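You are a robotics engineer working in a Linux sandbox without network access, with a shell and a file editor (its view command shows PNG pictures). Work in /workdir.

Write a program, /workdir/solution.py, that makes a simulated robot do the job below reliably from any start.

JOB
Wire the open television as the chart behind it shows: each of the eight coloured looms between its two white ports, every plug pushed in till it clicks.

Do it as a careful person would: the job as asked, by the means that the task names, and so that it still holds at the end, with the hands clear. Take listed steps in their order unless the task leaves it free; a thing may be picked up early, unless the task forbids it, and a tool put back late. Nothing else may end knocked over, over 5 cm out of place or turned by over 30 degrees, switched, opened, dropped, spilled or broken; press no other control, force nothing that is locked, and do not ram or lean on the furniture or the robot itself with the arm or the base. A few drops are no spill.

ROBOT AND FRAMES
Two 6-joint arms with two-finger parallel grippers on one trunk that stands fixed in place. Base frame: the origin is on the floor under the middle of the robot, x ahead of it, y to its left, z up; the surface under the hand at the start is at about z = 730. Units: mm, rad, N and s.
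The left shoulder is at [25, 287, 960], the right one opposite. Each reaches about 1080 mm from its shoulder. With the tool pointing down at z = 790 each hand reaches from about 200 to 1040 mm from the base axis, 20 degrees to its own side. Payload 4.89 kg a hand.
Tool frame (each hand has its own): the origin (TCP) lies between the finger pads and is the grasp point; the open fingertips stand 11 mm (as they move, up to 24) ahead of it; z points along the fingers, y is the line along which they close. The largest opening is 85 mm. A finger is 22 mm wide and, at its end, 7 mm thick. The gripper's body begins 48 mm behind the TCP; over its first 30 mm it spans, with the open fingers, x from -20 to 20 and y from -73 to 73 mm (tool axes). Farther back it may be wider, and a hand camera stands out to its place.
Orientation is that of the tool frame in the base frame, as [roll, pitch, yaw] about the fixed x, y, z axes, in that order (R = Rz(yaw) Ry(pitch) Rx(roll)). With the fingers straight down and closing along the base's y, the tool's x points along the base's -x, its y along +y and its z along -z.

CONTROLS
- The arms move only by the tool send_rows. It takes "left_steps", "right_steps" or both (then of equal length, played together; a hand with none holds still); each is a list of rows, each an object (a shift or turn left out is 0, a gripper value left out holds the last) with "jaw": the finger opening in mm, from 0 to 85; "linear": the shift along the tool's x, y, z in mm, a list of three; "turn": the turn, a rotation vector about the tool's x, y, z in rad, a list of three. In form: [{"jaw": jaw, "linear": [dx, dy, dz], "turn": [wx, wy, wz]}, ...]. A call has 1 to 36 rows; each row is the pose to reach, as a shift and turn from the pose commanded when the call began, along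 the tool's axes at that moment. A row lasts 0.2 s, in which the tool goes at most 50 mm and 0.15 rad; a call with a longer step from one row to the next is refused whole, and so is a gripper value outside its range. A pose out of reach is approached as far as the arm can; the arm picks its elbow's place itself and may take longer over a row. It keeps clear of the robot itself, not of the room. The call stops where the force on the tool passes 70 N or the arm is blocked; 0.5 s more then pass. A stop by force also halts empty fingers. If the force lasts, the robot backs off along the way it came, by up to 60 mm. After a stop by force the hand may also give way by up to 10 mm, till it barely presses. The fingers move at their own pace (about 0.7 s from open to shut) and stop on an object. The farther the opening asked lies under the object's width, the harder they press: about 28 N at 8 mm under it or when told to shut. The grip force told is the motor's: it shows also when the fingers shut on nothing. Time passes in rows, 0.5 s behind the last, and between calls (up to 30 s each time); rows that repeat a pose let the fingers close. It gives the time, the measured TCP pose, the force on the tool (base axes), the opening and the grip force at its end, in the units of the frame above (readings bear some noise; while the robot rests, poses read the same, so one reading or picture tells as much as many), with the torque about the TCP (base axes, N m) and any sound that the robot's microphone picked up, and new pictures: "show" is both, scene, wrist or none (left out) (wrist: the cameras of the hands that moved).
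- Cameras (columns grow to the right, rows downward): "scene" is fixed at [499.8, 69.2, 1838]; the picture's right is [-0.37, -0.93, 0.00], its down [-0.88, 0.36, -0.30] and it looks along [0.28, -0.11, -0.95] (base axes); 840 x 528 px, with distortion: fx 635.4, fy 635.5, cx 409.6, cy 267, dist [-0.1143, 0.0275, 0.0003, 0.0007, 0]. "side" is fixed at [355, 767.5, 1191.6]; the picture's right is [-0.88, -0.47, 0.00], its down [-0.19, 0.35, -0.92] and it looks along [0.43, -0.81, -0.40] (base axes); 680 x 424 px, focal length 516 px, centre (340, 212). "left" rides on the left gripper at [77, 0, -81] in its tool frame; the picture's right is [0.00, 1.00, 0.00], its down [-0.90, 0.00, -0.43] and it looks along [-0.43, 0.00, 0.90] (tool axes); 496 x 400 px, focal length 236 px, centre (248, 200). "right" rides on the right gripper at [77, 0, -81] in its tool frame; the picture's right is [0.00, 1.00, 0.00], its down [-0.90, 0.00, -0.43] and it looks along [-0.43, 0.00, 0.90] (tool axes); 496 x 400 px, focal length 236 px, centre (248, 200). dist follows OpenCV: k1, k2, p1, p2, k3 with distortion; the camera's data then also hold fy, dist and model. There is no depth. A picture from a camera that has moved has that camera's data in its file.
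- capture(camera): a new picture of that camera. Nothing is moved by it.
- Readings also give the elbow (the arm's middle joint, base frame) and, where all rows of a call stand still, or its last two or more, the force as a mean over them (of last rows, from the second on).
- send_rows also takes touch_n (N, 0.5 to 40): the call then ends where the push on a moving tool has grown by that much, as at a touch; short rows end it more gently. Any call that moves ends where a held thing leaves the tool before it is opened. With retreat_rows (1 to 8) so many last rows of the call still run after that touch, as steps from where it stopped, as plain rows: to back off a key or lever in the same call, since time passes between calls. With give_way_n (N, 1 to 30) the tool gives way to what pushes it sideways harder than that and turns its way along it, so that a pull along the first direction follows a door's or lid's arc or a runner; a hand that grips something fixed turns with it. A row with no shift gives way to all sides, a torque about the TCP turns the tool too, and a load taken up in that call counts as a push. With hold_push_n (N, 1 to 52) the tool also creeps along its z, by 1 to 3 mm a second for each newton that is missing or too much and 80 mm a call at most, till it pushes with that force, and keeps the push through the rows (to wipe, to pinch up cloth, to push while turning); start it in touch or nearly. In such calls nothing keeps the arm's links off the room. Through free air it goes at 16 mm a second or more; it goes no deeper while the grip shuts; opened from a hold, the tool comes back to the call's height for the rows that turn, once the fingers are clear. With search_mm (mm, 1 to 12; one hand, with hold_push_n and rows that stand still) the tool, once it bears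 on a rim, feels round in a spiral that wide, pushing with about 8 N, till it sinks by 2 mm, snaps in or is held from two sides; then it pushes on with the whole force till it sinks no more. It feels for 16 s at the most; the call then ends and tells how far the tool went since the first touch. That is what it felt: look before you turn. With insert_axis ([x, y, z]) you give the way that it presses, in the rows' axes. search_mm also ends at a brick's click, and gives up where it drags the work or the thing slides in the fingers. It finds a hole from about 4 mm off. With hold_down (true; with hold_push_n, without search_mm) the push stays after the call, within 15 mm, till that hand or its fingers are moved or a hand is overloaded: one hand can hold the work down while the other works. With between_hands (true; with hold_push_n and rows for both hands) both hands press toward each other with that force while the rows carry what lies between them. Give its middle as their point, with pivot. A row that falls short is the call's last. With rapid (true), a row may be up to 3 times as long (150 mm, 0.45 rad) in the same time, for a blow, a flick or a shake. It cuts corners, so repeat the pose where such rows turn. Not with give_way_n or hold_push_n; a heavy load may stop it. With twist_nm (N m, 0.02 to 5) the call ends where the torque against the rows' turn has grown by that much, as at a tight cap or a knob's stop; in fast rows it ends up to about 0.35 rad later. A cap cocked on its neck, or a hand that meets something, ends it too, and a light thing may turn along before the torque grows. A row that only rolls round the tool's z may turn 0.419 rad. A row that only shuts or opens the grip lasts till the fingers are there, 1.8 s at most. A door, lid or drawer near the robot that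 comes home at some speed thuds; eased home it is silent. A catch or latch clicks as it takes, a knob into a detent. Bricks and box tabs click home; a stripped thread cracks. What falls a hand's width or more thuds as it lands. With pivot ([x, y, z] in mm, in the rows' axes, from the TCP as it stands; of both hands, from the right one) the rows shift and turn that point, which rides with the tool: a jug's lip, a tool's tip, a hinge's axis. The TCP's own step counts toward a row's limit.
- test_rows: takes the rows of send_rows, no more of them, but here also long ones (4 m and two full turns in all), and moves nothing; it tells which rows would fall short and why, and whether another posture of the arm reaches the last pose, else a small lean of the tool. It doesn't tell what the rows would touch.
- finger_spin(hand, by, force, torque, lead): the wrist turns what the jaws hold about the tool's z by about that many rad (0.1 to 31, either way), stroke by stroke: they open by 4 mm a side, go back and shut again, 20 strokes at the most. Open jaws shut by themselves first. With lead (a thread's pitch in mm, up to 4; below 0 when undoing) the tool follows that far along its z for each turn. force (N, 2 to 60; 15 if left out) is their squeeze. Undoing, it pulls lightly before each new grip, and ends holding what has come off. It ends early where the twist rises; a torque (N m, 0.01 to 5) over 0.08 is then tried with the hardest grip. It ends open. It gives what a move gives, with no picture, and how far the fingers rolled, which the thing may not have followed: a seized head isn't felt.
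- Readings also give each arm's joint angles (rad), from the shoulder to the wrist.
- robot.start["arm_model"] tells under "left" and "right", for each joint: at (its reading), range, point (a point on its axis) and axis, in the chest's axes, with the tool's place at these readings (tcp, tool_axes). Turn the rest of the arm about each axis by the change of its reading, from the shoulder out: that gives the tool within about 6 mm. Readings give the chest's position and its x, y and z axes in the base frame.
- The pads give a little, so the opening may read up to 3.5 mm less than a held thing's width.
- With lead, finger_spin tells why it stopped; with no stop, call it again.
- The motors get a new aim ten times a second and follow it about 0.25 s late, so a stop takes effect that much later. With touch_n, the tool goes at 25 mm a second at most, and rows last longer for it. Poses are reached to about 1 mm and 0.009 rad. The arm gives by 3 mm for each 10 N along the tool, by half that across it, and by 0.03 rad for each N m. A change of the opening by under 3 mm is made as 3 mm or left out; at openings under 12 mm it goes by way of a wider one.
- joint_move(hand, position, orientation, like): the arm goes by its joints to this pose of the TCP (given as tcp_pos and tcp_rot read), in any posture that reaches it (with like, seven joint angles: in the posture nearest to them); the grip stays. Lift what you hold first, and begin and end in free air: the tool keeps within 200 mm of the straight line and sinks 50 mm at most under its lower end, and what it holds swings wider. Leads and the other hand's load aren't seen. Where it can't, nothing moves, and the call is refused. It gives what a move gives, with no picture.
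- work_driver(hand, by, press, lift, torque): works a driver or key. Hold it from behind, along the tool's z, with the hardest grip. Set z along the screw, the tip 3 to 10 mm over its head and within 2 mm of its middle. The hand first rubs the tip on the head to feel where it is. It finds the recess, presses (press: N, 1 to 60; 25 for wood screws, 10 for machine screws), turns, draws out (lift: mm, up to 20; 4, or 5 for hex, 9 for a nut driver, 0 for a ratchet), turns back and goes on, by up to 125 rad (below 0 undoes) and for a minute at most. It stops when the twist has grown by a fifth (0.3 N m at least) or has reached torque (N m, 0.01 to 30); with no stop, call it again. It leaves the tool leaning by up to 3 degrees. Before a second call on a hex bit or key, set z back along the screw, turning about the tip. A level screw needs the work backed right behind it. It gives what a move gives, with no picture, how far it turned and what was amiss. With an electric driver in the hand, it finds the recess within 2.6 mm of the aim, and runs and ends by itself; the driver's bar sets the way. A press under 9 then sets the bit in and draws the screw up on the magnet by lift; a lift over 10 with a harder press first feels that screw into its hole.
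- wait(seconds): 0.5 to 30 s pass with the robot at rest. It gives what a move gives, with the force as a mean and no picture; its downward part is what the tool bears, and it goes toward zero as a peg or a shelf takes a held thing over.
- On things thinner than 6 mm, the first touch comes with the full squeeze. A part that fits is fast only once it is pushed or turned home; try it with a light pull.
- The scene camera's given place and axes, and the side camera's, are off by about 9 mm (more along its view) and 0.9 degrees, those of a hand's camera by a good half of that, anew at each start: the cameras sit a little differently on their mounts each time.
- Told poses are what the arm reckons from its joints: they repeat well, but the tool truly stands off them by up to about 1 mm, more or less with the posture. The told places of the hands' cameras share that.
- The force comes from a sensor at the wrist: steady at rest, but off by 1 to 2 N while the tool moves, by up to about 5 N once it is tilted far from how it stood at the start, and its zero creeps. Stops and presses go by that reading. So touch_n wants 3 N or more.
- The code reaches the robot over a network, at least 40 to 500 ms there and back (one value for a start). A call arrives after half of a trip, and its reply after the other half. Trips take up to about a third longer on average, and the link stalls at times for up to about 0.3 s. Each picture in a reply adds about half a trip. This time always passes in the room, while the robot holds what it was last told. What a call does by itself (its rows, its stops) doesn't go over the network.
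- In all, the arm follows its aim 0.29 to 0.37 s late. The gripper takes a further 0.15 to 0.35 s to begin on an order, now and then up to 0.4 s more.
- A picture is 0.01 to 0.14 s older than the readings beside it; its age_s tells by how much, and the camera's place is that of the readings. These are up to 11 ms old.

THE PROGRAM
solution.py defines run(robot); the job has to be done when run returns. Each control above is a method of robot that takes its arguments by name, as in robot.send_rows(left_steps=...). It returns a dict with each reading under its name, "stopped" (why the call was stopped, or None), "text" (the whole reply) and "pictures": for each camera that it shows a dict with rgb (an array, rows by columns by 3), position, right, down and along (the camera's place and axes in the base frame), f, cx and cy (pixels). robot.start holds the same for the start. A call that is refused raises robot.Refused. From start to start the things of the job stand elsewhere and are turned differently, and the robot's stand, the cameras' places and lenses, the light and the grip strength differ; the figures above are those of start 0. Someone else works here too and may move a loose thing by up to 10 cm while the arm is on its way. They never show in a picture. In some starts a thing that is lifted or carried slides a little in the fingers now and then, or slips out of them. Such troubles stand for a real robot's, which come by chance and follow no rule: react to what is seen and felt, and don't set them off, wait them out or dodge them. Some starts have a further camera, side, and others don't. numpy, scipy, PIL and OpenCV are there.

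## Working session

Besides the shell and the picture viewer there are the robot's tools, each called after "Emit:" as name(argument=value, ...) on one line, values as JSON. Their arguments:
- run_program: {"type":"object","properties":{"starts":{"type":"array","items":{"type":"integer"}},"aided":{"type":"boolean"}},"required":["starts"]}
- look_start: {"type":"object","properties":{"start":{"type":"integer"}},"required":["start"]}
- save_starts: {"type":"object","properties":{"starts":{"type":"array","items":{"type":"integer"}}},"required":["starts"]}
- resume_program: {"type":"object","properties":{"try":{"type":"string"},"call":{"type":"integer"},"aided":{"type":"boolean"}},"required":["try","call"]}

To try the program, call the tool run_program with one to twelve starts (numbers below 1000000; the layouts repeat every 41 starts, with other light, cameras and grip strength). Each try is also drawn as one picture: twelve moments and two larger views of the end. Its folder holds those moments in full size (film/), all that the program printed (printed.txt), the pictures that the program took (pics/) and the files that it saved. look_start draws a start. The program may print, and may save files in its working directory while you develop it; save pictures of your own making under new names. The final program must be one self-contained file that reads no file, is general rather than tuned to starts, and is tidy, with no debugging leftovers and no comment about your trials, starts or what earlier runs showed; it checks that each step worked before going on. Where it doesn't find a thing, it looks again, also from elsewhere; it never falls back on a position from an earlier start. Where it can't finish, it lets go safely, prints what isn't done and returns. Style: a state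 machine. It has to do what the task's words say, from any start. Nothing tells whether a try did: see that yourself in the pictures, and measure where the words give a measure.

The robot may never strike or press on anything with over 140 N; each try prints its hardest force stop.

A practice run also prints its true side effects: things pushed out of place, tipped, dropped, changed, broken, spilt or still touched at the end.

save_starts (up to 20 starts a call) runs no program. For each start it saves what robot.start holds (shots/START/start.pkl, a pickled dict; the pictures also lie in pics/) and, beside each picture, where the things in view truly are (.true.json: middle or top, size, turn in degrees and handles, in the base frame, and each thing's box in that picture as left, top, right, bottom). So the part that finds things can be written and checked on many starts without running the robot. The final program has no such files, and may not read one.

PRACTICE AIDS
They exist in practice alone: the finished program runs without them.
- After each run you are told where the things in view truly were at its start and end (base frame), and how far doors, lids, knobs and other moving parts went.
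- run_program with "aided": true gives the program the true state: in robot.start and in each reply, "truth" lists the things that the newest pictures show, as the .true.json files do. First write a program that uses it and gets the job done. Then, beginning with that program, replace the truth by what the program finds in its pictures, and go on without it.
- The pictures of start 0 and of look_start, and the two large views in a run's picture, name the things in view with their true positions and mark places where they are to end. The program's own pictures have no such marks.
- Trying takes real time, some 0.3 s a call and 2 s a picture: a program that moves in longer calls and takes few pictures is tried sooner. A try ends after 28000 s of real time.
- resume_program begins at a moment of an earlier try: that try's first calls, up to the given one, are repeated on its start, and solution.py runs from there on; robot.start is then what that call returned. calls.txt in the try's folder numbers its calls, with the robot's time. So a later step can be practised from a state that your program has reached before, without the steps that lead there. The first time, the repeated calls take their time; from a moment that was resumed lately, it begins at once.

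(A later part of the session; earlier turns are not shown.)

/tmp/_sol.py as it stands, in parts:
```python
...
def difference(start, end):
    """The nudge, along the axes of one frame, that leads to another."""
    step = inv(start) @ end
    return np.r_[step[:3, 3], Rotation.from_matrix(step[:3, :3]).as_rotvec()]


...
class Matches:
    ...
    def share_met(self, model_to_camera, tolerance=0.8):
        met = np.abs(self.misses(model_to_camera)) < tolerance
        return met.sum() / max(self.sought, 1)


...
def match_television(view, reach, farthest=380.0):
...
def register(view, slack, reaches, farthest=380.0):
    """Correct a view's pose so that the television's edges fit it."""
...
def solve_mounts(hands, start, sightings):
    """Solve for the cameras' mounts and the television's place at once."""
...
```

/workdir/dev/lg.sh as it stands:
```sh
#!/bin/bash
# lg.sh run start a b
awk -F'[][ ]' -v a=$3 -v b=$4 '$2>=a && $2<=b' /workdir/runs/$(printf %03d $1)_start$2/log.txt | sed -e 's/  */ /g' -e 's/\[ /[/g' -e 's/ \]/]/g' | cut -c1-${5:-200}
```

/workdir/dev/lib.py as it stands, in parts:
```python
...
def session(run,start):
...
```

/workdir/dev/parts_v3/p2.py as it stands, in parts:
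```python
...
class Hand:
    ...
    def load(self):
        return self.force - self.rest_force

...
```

```bash
cd /workdir/dev; cat > cal3.py <<'E'
import sys; from lib import *
run,st,first=map(int,sys.argv[1:4])
H,view=session(run,st); hands=list(H.values())
import json
for s,h in H.items():
    j=json.load(open(f'/workdir/runs/{run:03d}_start{st}/pics/000_{s}.json')); print(j['f'])
views=[view(n) for n in range(first,first+10)]
start=hands[0].base_to_tv
def rep():
    for v in views: v.correction=np.eye(4)
    print([round(match_television(v,1.5).share_met(inv(v.camera)),2) for v in views], inv(hands[0].base_to_tv)[:2,3].round(2),[ (difference(h.told_mount,h.mount)*(1,1,1,57,57,57)).round(2) for h in hands])
rep()
for i in range(4):
    solve_mounts(hands,start,[register(v,[3]*3+[0.01]*3,(3,2,1.5,1.5)) for v in views]); rep()
E
python cal3.py 20 56 12; python cal3.py 18 53 2
```

```text
235.9
235.9
[np.float64(0.87), np.float64(0.88), np.float64(0.8), np.float64(0.8), np.float64(0.93), np.float64(0.7), np.float64(0.55), np.float64(0.5), np.float64(0.5), np.float64(0.74)] [ 834.02 -115.  ] [array([-1.66, -2.17, -0.62,  0.48, -0.26, -0.23]), array([ 5.63,  4.65,  0.34,  0.56,  0.82, -0.29])]
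[np.float64(0.87), np.float64(0.88), np.float64(0.81), np.float64(0.79), np.float64(0.93), np.float64(0.69), np.float64(0.55), np.float64(0.53), np.float64(0.5), np.float64(0.72)] [ 834.02 -115.02] [array([-1.63, -2.15, -0.63,  0.49, -0.26, -0.24]), array([ 5.75,  4.85,  0.29,  0.6 ,  0.8 , -0.33])]
[np.float64(0.87), np.float64(0.89), np.float64(0.81), np.float64(0.8), np.float64(0.93), np.float64(0.69), np.float64(0.55), np.float64(0.52), np.float64(0.51), np.float64(0.71)] [ 834.01 -115.02] [array([-1.63, -2.15, -0.63,  0.49, -0.26, -0.23]), array([ 5.76,  4.82,  0.29,  0.6 ,  0.81, -0.33])]
[np.float64(0.87), np.float64(0.88), np.float64(0.81), np.float64(0.8), np.float64(0.93), np.float64(0.7), np.float64(0.55), np.float64(0.52), np.float64(0.5), np.float64(0.71)] [ 834.02 -115.02] [array([-1.63, -2.15, -0.63,  0.49, -0.26, -0.24]), array([ 5.77,  4.85,  0.28,  0.6 ,  0.8 , -0.33])]
[np.float64(0.87), np.float64(0.89), np.float64(0.8), np.float64(0.8), np.float64(0.93), np.float64(0.7), np.float64(0.55), np.float64(0.53), np.float64(0.5), np.float64(0.71)] [ 834.02 -115.01] [array([-1.64, -2.15, -0.62,  0.49, -0.26, -0.24]), array([ 5.76,  4.83,  0.28,  0.6 ,  0.8 , -0.33])]
235.9
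235.9
[np.float64(0.95), np.float64(0.91), np.float64(0.89), np.float64(0.91), np.float64(0.93), np.float64(0.87), np.float64(0.84), np.float64(0.84), np.float64(0.87), np.float64(0.84)] [ 834.09 -165.15] [array([ 0.1 ,  0.51,  2.09, -0.04, -0.41,  0.26]), array([ 6.14, -2.07,  1.51,  0.22,  0.38, -0.37])]
[np.float64(0.95), np.float64(0.9), np.float64(0.89), np.float64(0.91), np.float64(0.93), np.float64(0.87), np.float64(0.84), np.float64(0.84), np.float64(0.87), np.float64(0.84)] [ 834.08 -165.16] [array([ 0.11,  0.52,  2.08, -0.04, -0.41,  0.26]), array([ 6.15, -2.07,  1.52,  0.22,  0.38, -0.37])]
[np.float64(0.95), np.float64(0.9), np.float64(0.89), np.float64(0.91), np.float64(0.93), np.float64(0.87), np.float64(0.84), np.float64(0.83), np.float64(0.87), np.float64(0.84)] [ 834.08 -165.16] [array([ 0.11,  0.51,  2.08, -0.04, -0.41,  0.26]), array([ 6.15, -2.07,  1.52,  0.22,  0.38, -0.37])]
[np.float64(0.95), np.float64(0.9), np.float64(0.89), np.float64(0.91), np.float64(0.93), np.float64(0.87), np.float64(0.84), np.float64(0.84), np.float64(0.87), np.float64(0.84)] [ 834.08 -165.16] [array([ 0.11,  0.51,  2.08, -0.04, -0.41,  0.26]), array([ 6.14, -2.08,  1.52,  0.22,  0.38, -0.37])]
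[np.float64(0.95), np.float64(0.9), np.float64(0.89), np.float64(0.91), np.float64(0.93), np.float64(0.87), np.float64(0.84), np.float64(0.84), np.float64(0.87), np.float64(0.83)] [ 834.08 -165.16] [array([ 0.11,  0.51,  2.08, -0.04, -0.41,  0.26]), array([ 6.15, -2.08,  1.52,  0.22,  0.38, -0.37])]
```

```bash
cd /workdir/dev; ./lg.sh 20 56 351 372; ./lg.sh 20 56 476 484;  cat vs.py
```

```text
[351 1015s] r 2 touch20 [-66.6 -94. 809.2] [-0.8 -8.2 -4.1] F [-0.2 -1.1 0.7] jaw 13.1 
[351 1015s] !! 351:INSERT>PUT_DOWN(yellow)
[351 1015s] PUT_DOWN 8 
[352 1019s] r 4 touch8 [-45.6 -106.7 793.2] [-1. -7.6 -4.4] F [1. -0.7 0.8] jaw 13.1 the force on the tool changed by as much as was as
[352 1019s] RELEASE 8 
[353 1021s] r 4 [-45.7 -106.7 793.2] [-1. -7.7 -4.4] F [0.7 -0.8 0.1] jaw 18.7 
[354 1023s] r 2 [-45.9 -104. 837.5] [-1. -7.6 -4.4] F [-0.1 -1.5 0.4] jaw 18.7 
[354 1023s] SURVEY 8 ['pan', 'right']
[356 1024s] view 98 r [0. 1. 891.]
[358 1029s] view 99 r [19. -401. 880.]
[360 1032s] view 100 r [20. -290. 880.]
[360 1032s] plugs red[211. 259.]1.7 orange[32. -391.]1.7 orange[-149. -439.]1.6 blue[204. -247.]1.6 blue[19. -277.]0.9
[360 1032s] PLAN 8 
[360 1032s] !! 360:PLAN>SURVEY(yellow)
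[360 1032s] SURVEY 8 ['pan, closer']
[362 1037s] view 101 r [-12. 130. 869.]
[364 1040s] view 102 r [-10. -131. 870.]
[367 1048s] view 103 r [-30. 1. 869.]
[367 1048s] plugs orange[32. -391.]1.7 orange[-149. -439.]1.6 red[211. 259.]1.7 red[25. 240.]0.9 blue[18. -276.]1.5 blue[201. -247.]1.2 yellow[-14. -78.]1.4 yellow[-35. -128.]1.1
[367 1048s] PLAN 8 
[367 1048s] plan yellow r plug [-34.9 -127.9 765.][98.2 0. 0.] tool[-82. 0. 0.] jaw26 b0.70 gc0.0 -> SPK R lay-148 c0.1
[367 1048s] INSPECT 8 
[370 1058s] view 104 r [-29. -198. 825.]
[372 1061s] view 105 r [-44. -105. 815.]
[372 1061s] measured ('[-34.5 -129.4 765.4][95.3 6.2 -87.1]', 1.54, '')
[372 1061s] plan yellow r plug [-34.5 -129.4 765.4][95.3 6.2 -0.] tool[-85. 6. 0.] jaw26 b0.00 gc5.0 -> SPK R lay-148 c5.1
[372 1061s] GRASP 8 
[476 1358s] r 3 touch6 [38.5 -33.6 798.3] [179.9 -8.4 0.1] F [-0.7 -2. 0.5] jaw 25.2 
[477 1359s] r 2 touch4 [38.5 -33.6 789.1] [179.4 -8.3 -0.4] F [-0.5 -1.1 0.7] jaw 25.2 
[478 1362s] r 4 [38.7 -33.5 789.4] [179.4 -8. -0.3] F [-1. -0.9 0.3] jaw 15.7 
[479 1364s] r 4 [38.6 -33.5 789.4] [179.4 -8. -0.3] F [-1. -0.9 0.4] jaw 22.0 
[480 1365s] r 2 [37.7 -33.7 834.] [179.4 -8. -0.3] F [-1.1 -1.2 -0.3] jaw 22.0 
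[480 1365s] !! 480:GRASP>SURVEY(yellow)
[480 1365s] SURVEY 8 ['pan', 'pan', 'pan']
[483 1372s] view 130 r [0. -0. 890.]
[483 1372s] plugs red[211. 259.]1.7 blue[195. -247.]0.7 orange[-149. -439.]1.6 orange[30. -385.]1.4 yellow[14. -63.]1.1 yellow[51. -34.]1.0
[483 1372s] PLAN 8 
[483 1372s] plan yellow r plug [50.7 -33.8 765.][13. -0. 0.] tool[13. 0. 0.] jaw26 b0.70 gc1.2 -> MAIN lay-100 c2.9
[483 1372s] INSPECT 8 
# vs.py run start n1 n2 ... : contact sheet of views (flipped upright)
import sys,glob,pickle
sys.path.insert(0,'/workdir/dev')
from u import *
run,st=int(sys.argv[1]),sys.argv[2]; ims=[]
for a in sys.argv[3:]:
    if ':' in a: st,a=a.split(':')
    f=glob.glob(f'/workdir/runs/{run:03d}_start{st}/v{int(a):03d}*.pkl')[0]; p=pickle.load(open(f,'rb'))
    ims.append(label(flip(np.uint8((p['rgb']/255)**.75*255)),st+' '+f.split('/')[-1][:-4]))
save('vs',grid(ims,3 if len(ims)>4 else 2))
```

```bash
cd /workdir/dev; cat > cal4.py <<'E'
import sys; from lib import *
run,st,first=map(int,sys.argv[1:4])
H,view=session(run,st); hands=list(H.values())
views=[view(n) for n in range(first,first+10)]
start=hands[0].base_to_tv; L=views[0].lens
for k in (0.98,0.99,1,1.01,1.02):
    for v in views: v.lens=(L[0]*k,L[1],L[2])
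    for i in range(2): solve_mounts(hands,start,[register(v,[3]*3+[0.01]*3,(4,3,2,1.5,1.5)) for v in views])
    for v in views: v.correction=np.eye(4)
    s=np.array([match_television(v,1.5).share_met(inv(v.camera)) for v in views]); 
    s2=np.array([register(v,[3]*3+[0.01]*3,(3,2,1.5,1.5)).share_met(inv(v.camera)) for v in views])
    print(k,s[:5].mean().round(2),s[5:].mean().round(2),'| per view',s2[:5].mean().round(2),s2[5:].mean().round(2))
E
python cal4.py 20 56 12; python cal4.py 18 53 2; python vs.py 20 56 101 102 103 104 105 130
```

```text
0.98 0.74 0.55 | per view 0.86 0.75
0.99 0.8 0.59 | per view 0.87 0.74
1 0.86 0.6 | per view 0.87 0.74
1.01 0.83 0.59 | per view 0.87 0.75
1.02 0.75 0.56 | per view 0.86 0.76
0.98 0.89 0.81 | per view 0.93 0.84
0.99 0.89 0.84 | per view 0.92 0.84
1 0.92 0.85 | per view 0.93 0.84
1.01 0.9 0.83 | per view 0.92 0.85
1.02 0.89 0.8 | per view 0.91 0.84
```

View /workdir/v/vs.png

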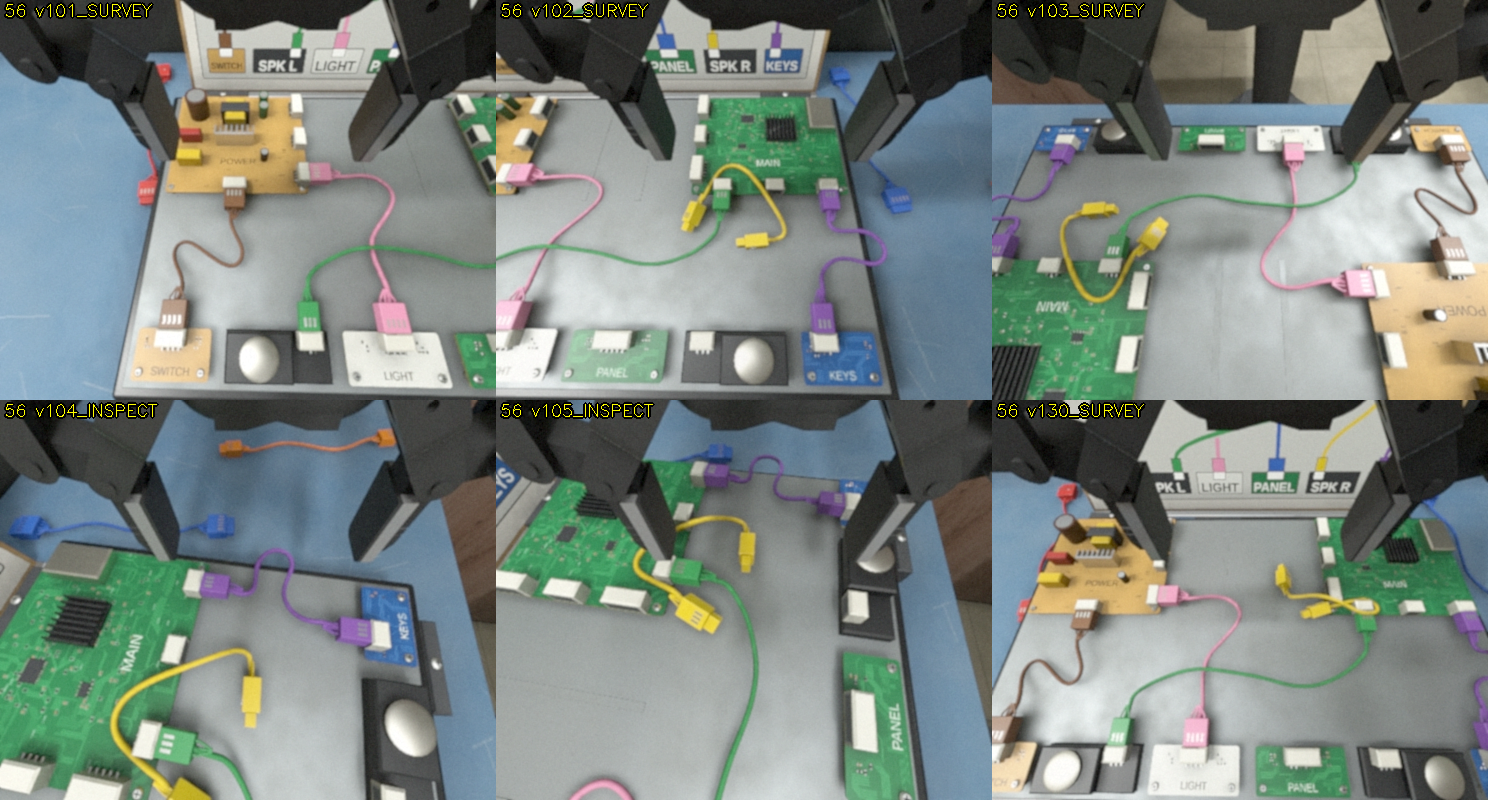

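```bash
cd /workdir/runs; for d in 017* 018* 019* 020*; do echo "$d $(grep '!!' $d/log.txt | grep -v shift | sed -e 's/.*!! //' -e 's/INJECTED DROP.*/DROP/' -e 's/^[0-9]*://' | tr '\n' ' ' | cut -c1-330)"; done
```

```text
017_start38 INSERT>ALIGN(red) INSERT>ALIGN(red) 
018_start24 INSERT>ALIGN(yellow) 
018_start26 
018_start27 INSERT>ALIGN(purple) 
018_start28 
018_start30 PLAN>SURVEY(brown) INSPECT>SURVEY(blue) 
018_start32 INSERT>ALIGN(purple) 
018_start34 INSERT>ALIGN(yellow) 
018_start36 
018_start53 INSERT>ALIGN(brown) INSPECT>SURVEY(red) INSERT>ALIGN(red) 
018_start57 INSERT>PUT_DOWN(purple) 
018_start63 
018_start72 INSERT>PUT_DOWN(pink) PLAN>SURVEY(brown) PLAN>SURVEY(brown) INSERT>ALIGN(blue) 
019_start39 INSERT>ALIGN(red) DROP CARRY>RELEASE(orange) DROP CARRY>RELEASE(orange) DROP CARRY>RELEASE(orange) DROP CARRY>RELEASE(orange) 
020_start123 DROP CARRY>RELEASE(green) GRASP>TURN_OVER(green) GRASP>TURN_OVER(green) GRASP>TURN_OVER(green) GRASP>TURN_OVER(green) GRASP>TURN_OVER(green) GRASP>TURN_OVER(green) GRASP>TURN_OVER(green) GRASP>TURN_OVER(green) GRASP>TURN_OVER(green) GRASP>TURN_OVER(green) GRASP>TURN_OVER(green) GRASP>TURN_OVER(green) GRASP>TURN_OVER(green) GRASP
020_start42 DROP CARRY>RELEASE(purple) DROP CARRY>RELEASE(purple) DROP CARRY>RELEASE(yellow) DROP CARRY>RELEASE(yellow) INSERT>ALIGN(yellow) INSERT>ALIGN(yellow) INSERT>PUT_DOWN(yellow) CARRY>RELEASE(yellow) 
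020_start43 DROP CARRY>RELEASE(green) DROP CARRY>RELEASE(green) DROP CARRY>RELEASE(green) INSPECT>SURVEY(purple) INSPECT>SURVEY(purple) DROP CARRY>RELEASE(brown) INSPECT>SURVEY(yellow) GRASP>SURVEY(yellow) INSERT>ALIGN(yellow) INSERT>ALIGN(yellow) ALIGN>PUT_DOWN(yellow) INSPECT>SURVEY(yellow) GRASP>SURVEY(yellow) GRASP>TURN_OVER(yellow) GRA
020_start46 INSPECT>SURVEY(purple) DROP CARRY>RELEASE(brown) DROP CARRY>RELEASE(yellow) INSPECT>SURVEY() GRASP>SURVEY(yellow) GRASP>TURN_OVER(yellow) PLAN>SURVEY(red) GRASP>TURN_OVER(pink) INSPECT>SURVEY() GRASP>TURN_OVER(pink) GRASP>TURN_OVER(pink) DROP CARRY>RELEASE(blue) 
020_start48 DROP CARRY>RELEASE(brown) DROP CARRY>RELEASE(red) DROP CARRY>RELEASE(orange) INSPECT>SURVEY(orange) PLAN>SURVEY(orange) PLAN>SURVEY(orange) CARRY>PUT_DOWN(orange) CARRY>PUT_DOWN(orange) CARRY>PUT_DOWN(orange) GRASP>SURVEY(orange) DROP CARRY>RELEASE(orange) INSPECT>SURVEY(orange) GRASP>SURVEY(orange) GRASP>SURVEY(orange) CARRY>PU
020_start50 DROP CARRY>RELEASE(green) INSERT>ALIGN(green) DROP CARRY>RELEASE(pink) CARRY>PUT_DOWN(pink) DROP CARRY>RELEASE(pink) DROP CARRY>RELEASE(pink) INSERT>ALIGN(pink) ALIGN>PUT_DOWN(pink) INSERT>ALIGN(orange) ALIGN>PUT_DOWN(orange) CARRY>RELEASE(orange) PLAN>SURVEY(orange) INSERT>ALIGN(orange) 
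020_start52 INSERT>ALIGN(yellow) DROP CARRY>RELEASE(pink) INSERT>ALIGN(red) INSERT>ALIGN(red) INSERT>PUT_DOWN(red) DROP CARRY>RELEASE(orange) INSPECT>SURVEY(orange) PLAN>SURVEY(orange) PLAN>SURVEY(orange) DROP CARRY>RELEASE(orange) INSPECT>SURVEY(orange) 
020_start55 DROP CARRY>RELEASE(purple) DROP CARRY>RELEASE(purple) INSERT>ALIGN(red) DROP CARRY>RELEASE(blue) 
020_start56 CALIBRATE>CALIBRATE() DROP CARRY>RELEASE(green) DROP CARRY>RELEASE(green) INSERT>ALIGN(yellow) INSERT>ALIGN(yellow) INSERT>PUT_DOWN(yellow) PLAN>SURVEY(yellow) GRASP>TURN_OVER(yellow) GRASP>TURN_OVER(yellow) GRASP>SURVEY(yellow) GRASP>TURN_OVER(yellow) GRASP>TURN_OVER(yellow) GRASP>SURVEY(yellow) GRASP>SURVEY(yellow) GRASP>SURVE
020_start64 DROP CARRY>RELEASE(green) DROP CARRY>RELEASE(green) DROP CARRY>RELEASE(green) GRASP>TURN_OVER(green) DROP CARRY>RELEASE(green) GRASP>TURN_OVER(green) GRASP>TURN_OVER(green) GRASP>TURN_OVER(green) GRASP>TURN_OVER(green) PLAN>SURVEY(yellow) 
020_start70 DROP CARRY>RELEASE(purple) DROP CARRY>RELEASE(purple) 
020_start79 DROP CARRY>PUT_DOWN(orange) DROP CARRY>RELEASE(orange) DROP CARRY>RELEASE(orange) DROP CARRY>RELEASE(orange) 
```

```bash
cd /workdir/dev; ./lg.sh 20 56 314 348 190 | grep -v "view\|held 0.5"
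```

```text
[314 857s] plugs yellow[162. -441.]1.6 yellow[6. -505.]1.6 orange[32. -391.]1.7 orange[-149. -439.]1.6 blue[204. -247.]1.7 blue[21. -276.]0.8 red[211. 259.]1.7
[314 857s] PLAN 8 
[314 857s] plan yellow r plug [161.7 -440.6 735.][23.5 -0. 0.] tool[-155. -10. 12.] jaw20 b0.22 gc4.9 -> SPK R lay-148 c5.1
[314 857s] INSPECT 8 
[318 867s] measured ('[160.6 -441.3 734.1][22. -0.1 6.3]', 1.59, '')
[318 867s] plan yellow r plug [160.6 -441.3 734.1][22. -0.1 0.] tool[-156. -10. 12.] jaw18 b0.10 gc13.4 -> SPK R lay-148 c13.5
[318 867s] GRASP 8 
[319 874s] r 2 [144.1 -434. 797.5] [-155.9 -9.6 11.8] F [0.1 -0.4 1.3] jaw 18.4 
[320 877s] r 3 touch6 [146.5 -439.2 768.5] [-155.9 -9.7 11.8] F [0.3 -0.4 0.8] jaw 18.4 
[321 878s] r 2 touch4 [146.8 -441.9 758.1] [-155.9 -9.7 11.3] F [0.5 -0.4 0.1] jaw 18.4 
[322 881s] r 4 [146.8 -442. 758.2] [-155.9 -9.8 11.3] F [0.4 -0.4 0.3] jaw 13.7 
[323 881s] held 3 [1.97 0.66 3.75 -1.47 -7.52 1.06] 0.49 
[323 881s] CARRY 8 
[324 885s] r 15 [68.7 -479.4 901.3] [-156.9 -1.6 18.6] F [1. -0.7 0.3] jaw 13.7 
[325 893s] r 36 [36.5 -59.8 981.7] [-7.2 -0.6 -3.1] F [0.4 -0.7 -0.1] jaw 13.1 
[326 896s] r 7 [58.2 -16.5 982.9] [31.4 1.1 -3.6] F [0. -1. 0.] jaw 13.1 
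[327 907s] r 19 touch9 [-66.5 -96.2 812.3] [-0.6 -9.7 0.4] F [0. -1.3 0.7] jaw 13.1 
[327 907s] ALIGN 8 
[328 907s] held 3 [-0.62 0.12 -1.15 -3.95 2.73 0.46] 0.63 
[328 907s] register [0.89 0.02 -0.78 -0.08 -0.22 0.09] 60 0.85
[329 910s] r 2 touch6 [-67.1 -95.6 797.7] [-0.7 -9.5 -0.6] F [-1.2 -1.8 0.2] jaw 13.1 
[330 911s] r 2 [-68.7 -96.5 796.9] [-0.7 -10.1 -0.2] F [-0.1 -0.5 1.] jaw 13.1 
[330 911s] INSERT 8 
[331 916s] r 28 touch22 [-72.8 -95.4 799.8] [-0.6 -9.2 -0.3] F [1.1 -0.2 1.5] jaw 13.1 the force on the tool changed by as much as was as
[332 933s] r 3 hold_22 searc2.5 [-76.1 -96.2 799.8] [-0.4 -7.8 1.3] F [7.7 -1.3 8.5] jaw 12.8 uch: [-3.2, -0.9, 0.5]
[333 935s] r 5 touch40 [-69.4 -95.2 793.6] [-0.8 -10.1 -0.7] F [0.1 -0.9 0.4] jaw 12.8 
[334 937s] r 3 touch40 [-65.1 -95.9 797.1] [-0.8 -10.1 -0.7] F [0.2 -1.8 0.4] jaw 12.8 
[335 938s] r 2 touch20 [-65.6 -95.9 811.7] [-0.7 -9.7 -0.1] F [-0.7 -0.9 -0.8] jaw 12.8 
[335 938s] !! 335:INSERT>ALIGN(yellow)
[335 938s] ALIGN 8 
[336 938s] held 3 [-1.33 -0.17 0.17 -3.78 -1.95 -0.42] 0.63 
[336 938s] register [0.92 -0.05 -0.76 -0.03 -0.2 -0.01] 59 0.92
[337 941s] r 2 touch6 [-68.2 -94.3 796.5] [-0.7 -7.6 -4.1] F [-0.6 -1.5 0.3] jaw 12.8 
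[338 942s] r 2 [-71. -94.4 796.4] [-0.7 -7.6 -4.1] F [0.8 -1.1 0.4] jaw 12.8 
[338 942s] INSERT 8 
[339 949s] r 29 touch26 [-81.9 -93.9 803.8] [-0.8 -6.4 -4.1] F [18.3 -1. 10.2] jaw 13.1 
[340 973s] r 3 hold_26 searc4 [-167.5 -93.8 826.9] [-0. -16.3 -7.7] F [0.6 -1.1 0.] jaw 12.8 ch: [-85.3, 0.1, 23.2]
[341 974s] r 1 [-167.5 -93.7 856.9] [-0. -16.3 -7.7] F [-0.8 -2. -0.3] jaw 12.8 
[342 979s] r 6 touch20 [-67.2 -94.6 810.7] [-0.7 -7.6 -4.] F [-0.1 -1.1 0.5] jaw 12.8 
[342 979s] !! 342:INSERT>ALIGN(yellow)
[342 979s] ALIGN 8 
[343 979s] held 3 [0.54 0. -0.64 -0.01 3.57 0.] 0.02 
[343 979s] register [0.74 -0.16 -0.95 0.02 -0.17 0.02] 57 0.91
[344 982s] r 2 touch6 [-67.1 -94.3 796.7] [-1.1 -8.1 -4.2] F [-0.5 -1.3 3.2] jaw 12.8 
[345 983s] r 2 [-67.6 -94.3 796.6] [-0.8 -7.5 -4.2] F [1.5 -2.5 5.3] jaw 12.8 
[345 983s] INSERT 8 
[346 991s] r 36 touch34 [-83.6 -94.3 796.5] [-0.6 -6.4 -3.8] F [31. 1.5 -1.6] jaw 12.8 
[347 993s] r 1 touch34 [-83.6 -94.3 796.5] [-0.7 -6.7 -3.8] F [57. 3.4 -6.9] jaw 12.8 
[348 1010s] r 3 hold_34 searc4 [-81.7 -93. 795.2] [-2.1 -12. -7.8] F [7.4 3.5 0.3] jaw 13.1 ouch: [2.1, 1.2, -1.2]
```

```bash
cd /workdir/dev; cat sub.py; rm -rf parts_v5; cp -r parts parts_v5; cat ins2.py; python ins2.py 18 | tail -40
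```

```text
def sub(f,a,b):
    f='/workdir/dev/parts/'+f
    s=open(f).read(); assert s.count(a)==1,(f,a,s.count(a)); open(f,'w').write(s.replace(a,b))
def between(f,a,b,new):
    f='/workdir/dev/parts/'+f
    s=open(f).read(); i=s.index(a); j=s.index(b,i) if b else len(s); open(f,'w').write(s[:i]+new+s[j:])
import re,glob,sys,numpy as np
from collections import Counter
def inserts(run):
  for d in sorted(glob.glob(f'/workdir/runs/{run:03d}_*')):
    L=[re.sub(r'\s+',' ',l.strip()).replace('[ ','[').replace(' ]',']') for l in open(d+'/log.txt')]; st=''; cur=None; prev=None; n=0; held=[]
    for l in L:
        m=re.match(r'\[(\d+) (\d+)s\] (.*)',l)
        if not m: continue
        c,t,b=m.groups()
        if re.match(r'[A-Z_]+ \d',b):
            if st=='INSERT': cur['ok']=b.startswith('RELEASE'); yield cur
            st=b.split()[0]
            if st=='GRASP': n=0
            if st=='ALIGN': held=[]
            if st=='INSERT': cur=dict(st=int(d.split('start')[1]),call=int(c),n=n,plan=plan,moves=[],p0=prev,held=held,view=view,reg=reg); n+=1
        if b.startswith('view'): view=int(b.split()[1])
        if b.startswith('register'): reg=np.array(re.search(r'\[(.*?)\]',b).group(1).split(),float)
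        if b.startswith('held'):
            x=re.findall(r'\[(.*?)\]',b); held.append((np.array(x[0].split(),float),float(b.split(']')[1].split()[0]),np.array(x[1].split(),float) if len(x)>1 else None,re.search(r'tilt(\S+)',b).group(1) if len(x)>1 else None))
        if b.startswith('plan'):
            w=b.split(); plan=f"{w[1]} {w[2]} "+re.search(r'tool(\[.*?\])',b).group(1)+re.search(r' b(\S+)',b).group(1)+' '+re.search(r'-> (.*?) lay',b).group(1)
        m=re.match(r'([lr]) \d+ (.*?)\[(.*?)\] \[(.*?)\] F \[(.*?)\]',b)
        if m:
            p=np.array(m.group(3).split(),float); F=np.array(m.group(5).split(),float)
            if st=='INSERT': cur['moves'].append((m.group(2),p,F,'snap' in b,b))
            prev=p
if __name__=='__main__':
    R=list(inserts(int(sys.argv[1])))
    print(Counter((r['n'],'straight' if r['moves'][0][3] else 'search' if r['ok'] else 'fail') for r in R))
    for kind in (True,False):
        A=[]
        for r in R:
            if r['n']==0 and r['moves'][0][3]==kind:
                dp=r['moves'][0][1]-r['p0']; ax=np.abs(dp[:2]).argmax(); F=r['moves'][0][2]; A.append((abs(dp[ax]),dp[1-ax],dp[2],abs(F[ax]),F[1-ax],F[2]))
        print(kind,len(A),np.mean(A,0).round(1),np.std(A,0).round(1),np.histogram(np.array(A)[:,0],range(0,15))[0])
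Counter({(0, 'straight'): 160, (0, 'search'): 25, (0, 'fail'): 9, (1, 'straight'): 6, (1, 'search'): 1})
True 160 [ 8.7  0.   0.2  4.9  0.2 -0.2] [0.5 0.5 0.5 6.6 1.4 1.3] [ 0  0  0  0  0  0  0 12 91 54  3  0  0  0]
False 34 [ 3.3 -0.1  0.2  2.  -0.1 -0.1] [1.9 0.5 0.4 0.9 1.  1.1] [ 1 10 10  3  1  4  4  1  0  0  0  0  0  0]
```

```bash
cd /workdir/runs; for d in 017* 018* 019* 020*; do grep -A3 " INSERT [0-9]" $d/log.txt | grep -B1 -A1 "hold_" | grep -v "^--" | sed -e 's/  */ /g' -e 's/\[ /[/g' | awk -v d=${d:0:3}/${d:9} '/touch2[26]|touch34/{a=$0} /hold_/{ if ($0 !~ /snap/) {print d, substr(a,1,100); print "       ", substr($0,1,95), substr($0,length($0)-18)}}'; done | head -70
```

```text
017/38 [321 798s] r 24 touch22 [106.7 -62.3 796.2] [-90.6 -20.3 0.5] F [2.9 20. -1.4] jaw 22.0 
        [322 815s] r 3 hold_22 searc2.5 [108.3 -61.1 795.1] [-92. -17.7 -2.8] F [0.2 6.2 -3. ] jaw 22.0 h: [1.8, 1.2, -1.0]
017/38 [330 830s] r 24 touch26 [107. -61.5 795.4] [-89.8 -17.9 -0.1] F [6. 20.7 -0.8] jaw 22.0 
        [331 847s] r 3 hold_26 searc4 [108.4 -60.3 793. ] [-91.3 -15.5 -2.1] F [-1.2 6.2 0.4] jaw 22.0  h: [1.3, 1.2, -2.3]
018/24 [186 482s] r 27 touch22 [-77.1 -95.8 796.4] [2.1 1.6 -1. ] F [0.9 0.7 -0.6] jaw 13.2 the force on th
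        [187 490s] r 3 hold_22 searc2.5 [-79.9 -94.9 796.7] [2.2 0.8 -1.7] F [0.1 0.5 1.3] jaw 13.2 it  h: [-2.8, 0.9, 0.1]
018/27 [99 281s] r 27 touch22 [-76.6 -175.4 795.1] [-0.6 1.8 0.1] F [0.2 -1. -0.5] jaw 13.3 the force on th
        [100 293s] r 3 hold_22 searc2.5 [-78.4 -175.6 794.9] [-0.6 1.2 0.4] F [-1.1 -0.8 -0.9] jaw 13.3 h: [-1.9, 0.1, 0.1]
018/32 [97 225s] r 27 touch22 [-80.1 -176. 793.3] [0.1 0.8 -0.1] F [3.3 -0.6 -1.6] jaw 12.7 the force on th
        [98 242s] r 3 hold_22 searc2.5 [-80.1 -175.7 793.2] [0.1 0.5 -0.3] F [11.2 -1.2 -5.1] jaw 12.7  h: [-0.2, 0.2, 0.1]
018/34 [186 453s] r 28 touch22 [-79.8 -96. 798.1] [0. 10.4 0.6] F [2.1 0.4 0.5] jaw 13.7 the force on the t
        [187 470s] r 3 hold_22 searc2.5 [-82.4 -96.6 797.6] [-0.5 8.1 1.3] F [7.1 -4. 7.5] jaw 13.3 ch:  [-2.8, -0.5, -0.7]
018/53 [78 168s] l 26 touch22 [-11.6 149.7 795. ] [-1.1 -0. 1. ] F [-2.2 -0.4 2.7] jaw 17.2 the force on th
        [79 185s] l 3 hold_22 searc2.5 [-7.9 149.4 795.9] [-1.1 -0.8 2.3] F [-9.3 3.3 -4.5] jaw 17.2 ou h: [3.7, -0.3, 1.1]
018/53 [339 807s] r 27 touch22 [108. 57.3 796.2] [91.9 17.4 -1.9] F [-1.2 -0.5 2.6] jaw 22.5 the force on t
        [340 813s] r 3 hold_22 searc2.5 [100.1 56.7 799.6] [92.2 17.5 -2.5] F [-0.5 -8.2 -2.2] jaw 22.5 : [-7.7, -0.4, 3.6]
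018/57 [274 691s] r 27 touch22 [-70.5 -176. 795.9] [0.2 -8.9 0.5] F [2.3 0.4 -0.2] jaw 12.9 the force on th
        [275 694s] r 3 hold_22 searc2.5 [-73.8 -177.1 794.7] [0.4 -9.7 0.3] F [0.6 -0.1 1. ] jaw 0.0 th  [-3.3, -1.1, -0.5]
018/72 [54 118s] l 28 touch22 [22.2 72.4 801.8] [88.6 -14. -5.8] F [-3.4 -2.5 0.7] jaw 17.3 the force on th
        [55 122s] l 3 hold_22 searc2.5 [23.4 75.3 804. ] [89. -13.6 -6.2] F [0.3 -0.2 -0.8] jaw 0.0 the ch: [1.1, 3.1, 2.2]
018/72 [503 1200s] r 27 touch22 [31. -51.2 796.7] [-91.5 8.1 1.5] F [0.1 2.7 -0.8] jaw 22.3 the force on th
        [504 1217s] r 3 hold_22 searc2.5 [33.6 -50.5 796.3] [-91. 9.7 -3.2] F [-2. 8.4 2.7] jaw 22.0 ou h: [2.7, 0.6, -0.3]
019/39 [54 121s] l 27 touch22 [106.2 68.4 796.8] [90.3 -19.4 -1.5] F [2.6 -1.5 -0.5] jaw 22.4 the force on 
        [55 138s] l 3 hold_22 searc2.5 [112.1 67.4 795.1] [92. -18.2 2.1] F [1. -8.2 1.3] jaw 22.0 uch: : [5.8, -0.8, -1.5]
020/42 [315 778s] l 27 touch22 [-72. -95.1 796.9] [3.4 -8.7 -1.1] F [4.9 -1.7 -0.8] jaw 13.7 the force on t
        [316 796s] l 3 hold_22 searc2.5 [-75. -93.5 798.4] [2.8 -10.1 -2.5] F [8.9 -0.1 3. ] jaw 13.2 o h: [-3.0, 1.5, 1.6]
020/42 [323 811s] l 30 touch26 [-80. -94.8 803.1] [1.7 -7.7 -1.4] F [23.2 -1.9 10.2] jaw 12.8 
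        [324 828s] l 3 hold_26 searc4 [-87.6 -95.1 814.7] [1.7 -12.7 -0.6] F [10. -1.3 0.3] jaw 13.2 ch  [-7.5, -0.1, 11.2]
020/42 [331 845s] l 34 touch34 [-82.4 -95.1 798.1] [1.6 -8.2 -1.6] F [26.3 -2.6 -1.4] jaw 12.8 
        [332 862s] l 3 hold_34 searc4 [-81.8 -94.9 798.8] [2.5 -10. 2.8] F [7.6 2.1 1.9] jaw 12.8 touch ch: [0.4, 0.2, 0.9]
020/43 [372 863s] l 28 touch22 [-83.9 -94.5 799.9] [2. 11.4 -1.3] F [0.8 0.9 0. ] jaw 12.8 the force on the
        [373 881s] l 3 hold_22 searc2.5 [-84.3 -96.5 799.5] [0.7 10.6 2.1] F [-1. 4.3 0.3] jaw 12.8 ch:  [-0.1, -1.9, -0.2]
020/43 [379 893s] l 29 touch26 [-89. -95.8 804.8] [0.9 9.2 -0.8] F [15.1 0.9 10.6] jaw 13.2 
        [380 903s] l 3 hold_26 searc4 [-170.7 -102.9 822.5] [1.5 -0. -3.2] F [11.8 -2. -2.9] jaw 13.2 h [-81.6, -7.2, 17.7]
020/50 [130 326s] r 27 touch22 [-75.6 95.4 796.2] [179.9 10. -0.3] F [4.3 0.1 -0.7] jaw 13.2 the force on t
        [131 334s] r 3 hold_22 searc2.5 [-75.4 95.5 795.8] [179.9 10.8 -0.4] F [2.7 0. 1.7] jaw 12.9 it : [-0.1, 0.0, -0.1]
020/50 [439 1070s] r 28 touch22 [-78.7 37.6 798.8] [-2. 12.5 7.6] F [1.4 0. -0.1] jaw 17.7 the force on the
        [440 1082s] r 3 hold_22 searc2.5 [-83.2 36.9 799.4] [-2. 13.8 6.8] F [1.7 0.2 0.7] jaw 17.1 it  : [-4.4, -0.8, 0.3]
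020/50 [550 1374s] r 27 touch22 [66.3 63.1 793.5] [90. -2.3 -0.3] F [-3.1 -4.2 0.4] jaw 16.8 the force on t
        [551 1386s] r 3 hold_22 searc2.5 [64. 68.1 792.9] [89.1 -0.9 -1.3] F [-0.5 -2.1 0.7] jaw 16.8 i : [-3.5, 5.1, -0.7]
020/50 [620 1534s] r 27 touch22 [65.2 64.9 796.8] [90.6 -0.3 -0.4] F [-1.3 -1.8 3. ] jaw 18.0 the force on 
        [621 1552s] r 3 hold_22 searc2.5 [63.2 68.3 798.4] [90.6 -0.4 -4.8] F [2.3 -17.6 1.4] jaw 17.1  h: [-2.1, 3.6, 1.8]
020/52 [215 555s] r 28 touch22 [-8. -148.6 794.4] [-0.8 -1.9 0. ] F [-4.7 0.1 4.7] jaw 12.9 the force on th
        [216 573s] r 3 hold_22 searc2.5 [-7.6 -148.6 794.6] [-0.8 -2.3 0.1] F [-9.4 8.2 -1.8] jaw 12.9  ch: [0.4, 0.1, 0.2]
020/52 [415 1084s] r 27 touch22 [107. 57. 796.3] [91.9 17.9 -2.7] F [0.5 -0.7 2.3] jaw 22.4 the force on th
        [416 1102s] r 3 hold_22 searc2.5 [108.5 62. 798.2] [90.6 19.1 -0.5] F [-2.4 -1.4 2.7] jaw 22.1  ch: [1.6, 5.4, 2.2]
020/52 [422 1115s] r 29 touch26 [107.1 63.3 800. ] [91.2 15.2 -2.3] F [-0. -0.2 2.4] jaw 22.1 the force on 
        [423 1125s] r 3 hold_26 searc4 [108.2 64.9 801.3] [91.1 14. -1.1] F [2.1 -0.6 1.7] jaw 22.1 it  ch: [0.8, 1.6, 1.6]
020/52 [429 1140s] r 34 touch34 [106.6 64. 797.1] [91.5 13.2 -2.3] F [-5.2 -29.6 6.5] jaw 22.1 
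        [430 1158s] r 3 hold_34 searc4 [107.5 65.3 801.9] [90. 16.7 -1.7] F [5.5 -7.4 1.3] jaw 22.1 tou ch: [0.8, 1.3, 4.8]
020/55 [448 1106s] r 26 touch22 [107. -59.9 796.4] [-88.6 -20.7 -0.4] F [-1. 1.8 1.7] jaw 22.4 the force on
        [449 1114s] r 3 hold_22 searc2.5 [107.3 -62.6 796.8] [-88.6 -20.8 -1.3] F [-0.2 -0.3 -0.3] jaw  h: [0.3, -2.8, 0.5]
020/56 [331 916s] r 28 touch22 [-72.8 -95.4 799.8] [-0.6 -9.2 -0.3] F [1.1 -0.2 1.5] jaw 13.1 the force on 
        [332 933s] r 3 hold_22 searc2.5 [-76.1 -96.2 799.8] [-0.4 -7.8 1.3] F [7.7 -1.3 8.5] jaw 12.8 u : [-3.2, -0.9, 0.5]
020/56 [339 949s] r 29 touch26 [-81.9 -93.9 803.8] [-0.8 -6.4 -4.1] F [18.3 -1. 10.2] jaw 13.1 
        [340 973s] r 3 hold_26 searc4 [-167.5 -93.8 826.9] [-0. -16.3 -7.7] F [0.6 -1.1 0. ] jaw 12.8 c  [-85.3, 0.1, 23.2]
020/56 [347 993s] r 1 touch34 [-83.6 -94.3 796.5] [-0.7 -6.7 -3.8] F [57. 3.4 -6.9] jaw 12.8 
        [348 1010s] r 3 hold_34 searc4 [-81.7 -93. 795.2] [-2.1 -12. -7.8] F [7.4 3.5 0.3] jaw 13.1 ouc h: [2.1, 1.2, -1.2]
020/56 [1149 3108s] r 28 touch22 [31.2 -57.1 797.7] [-90.7 -13. 0.4] F [0. -1. 0.8] jaw 22.0 the force on t
        [1150 3125s] r 3 hold_22 searc2.5 [30. -60.2 801. ] [-90.1 -12.6 2.7] F [-7. -1.1 1.6] jaw 22.0 : [-1.3, -2.9, 3.4]
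```

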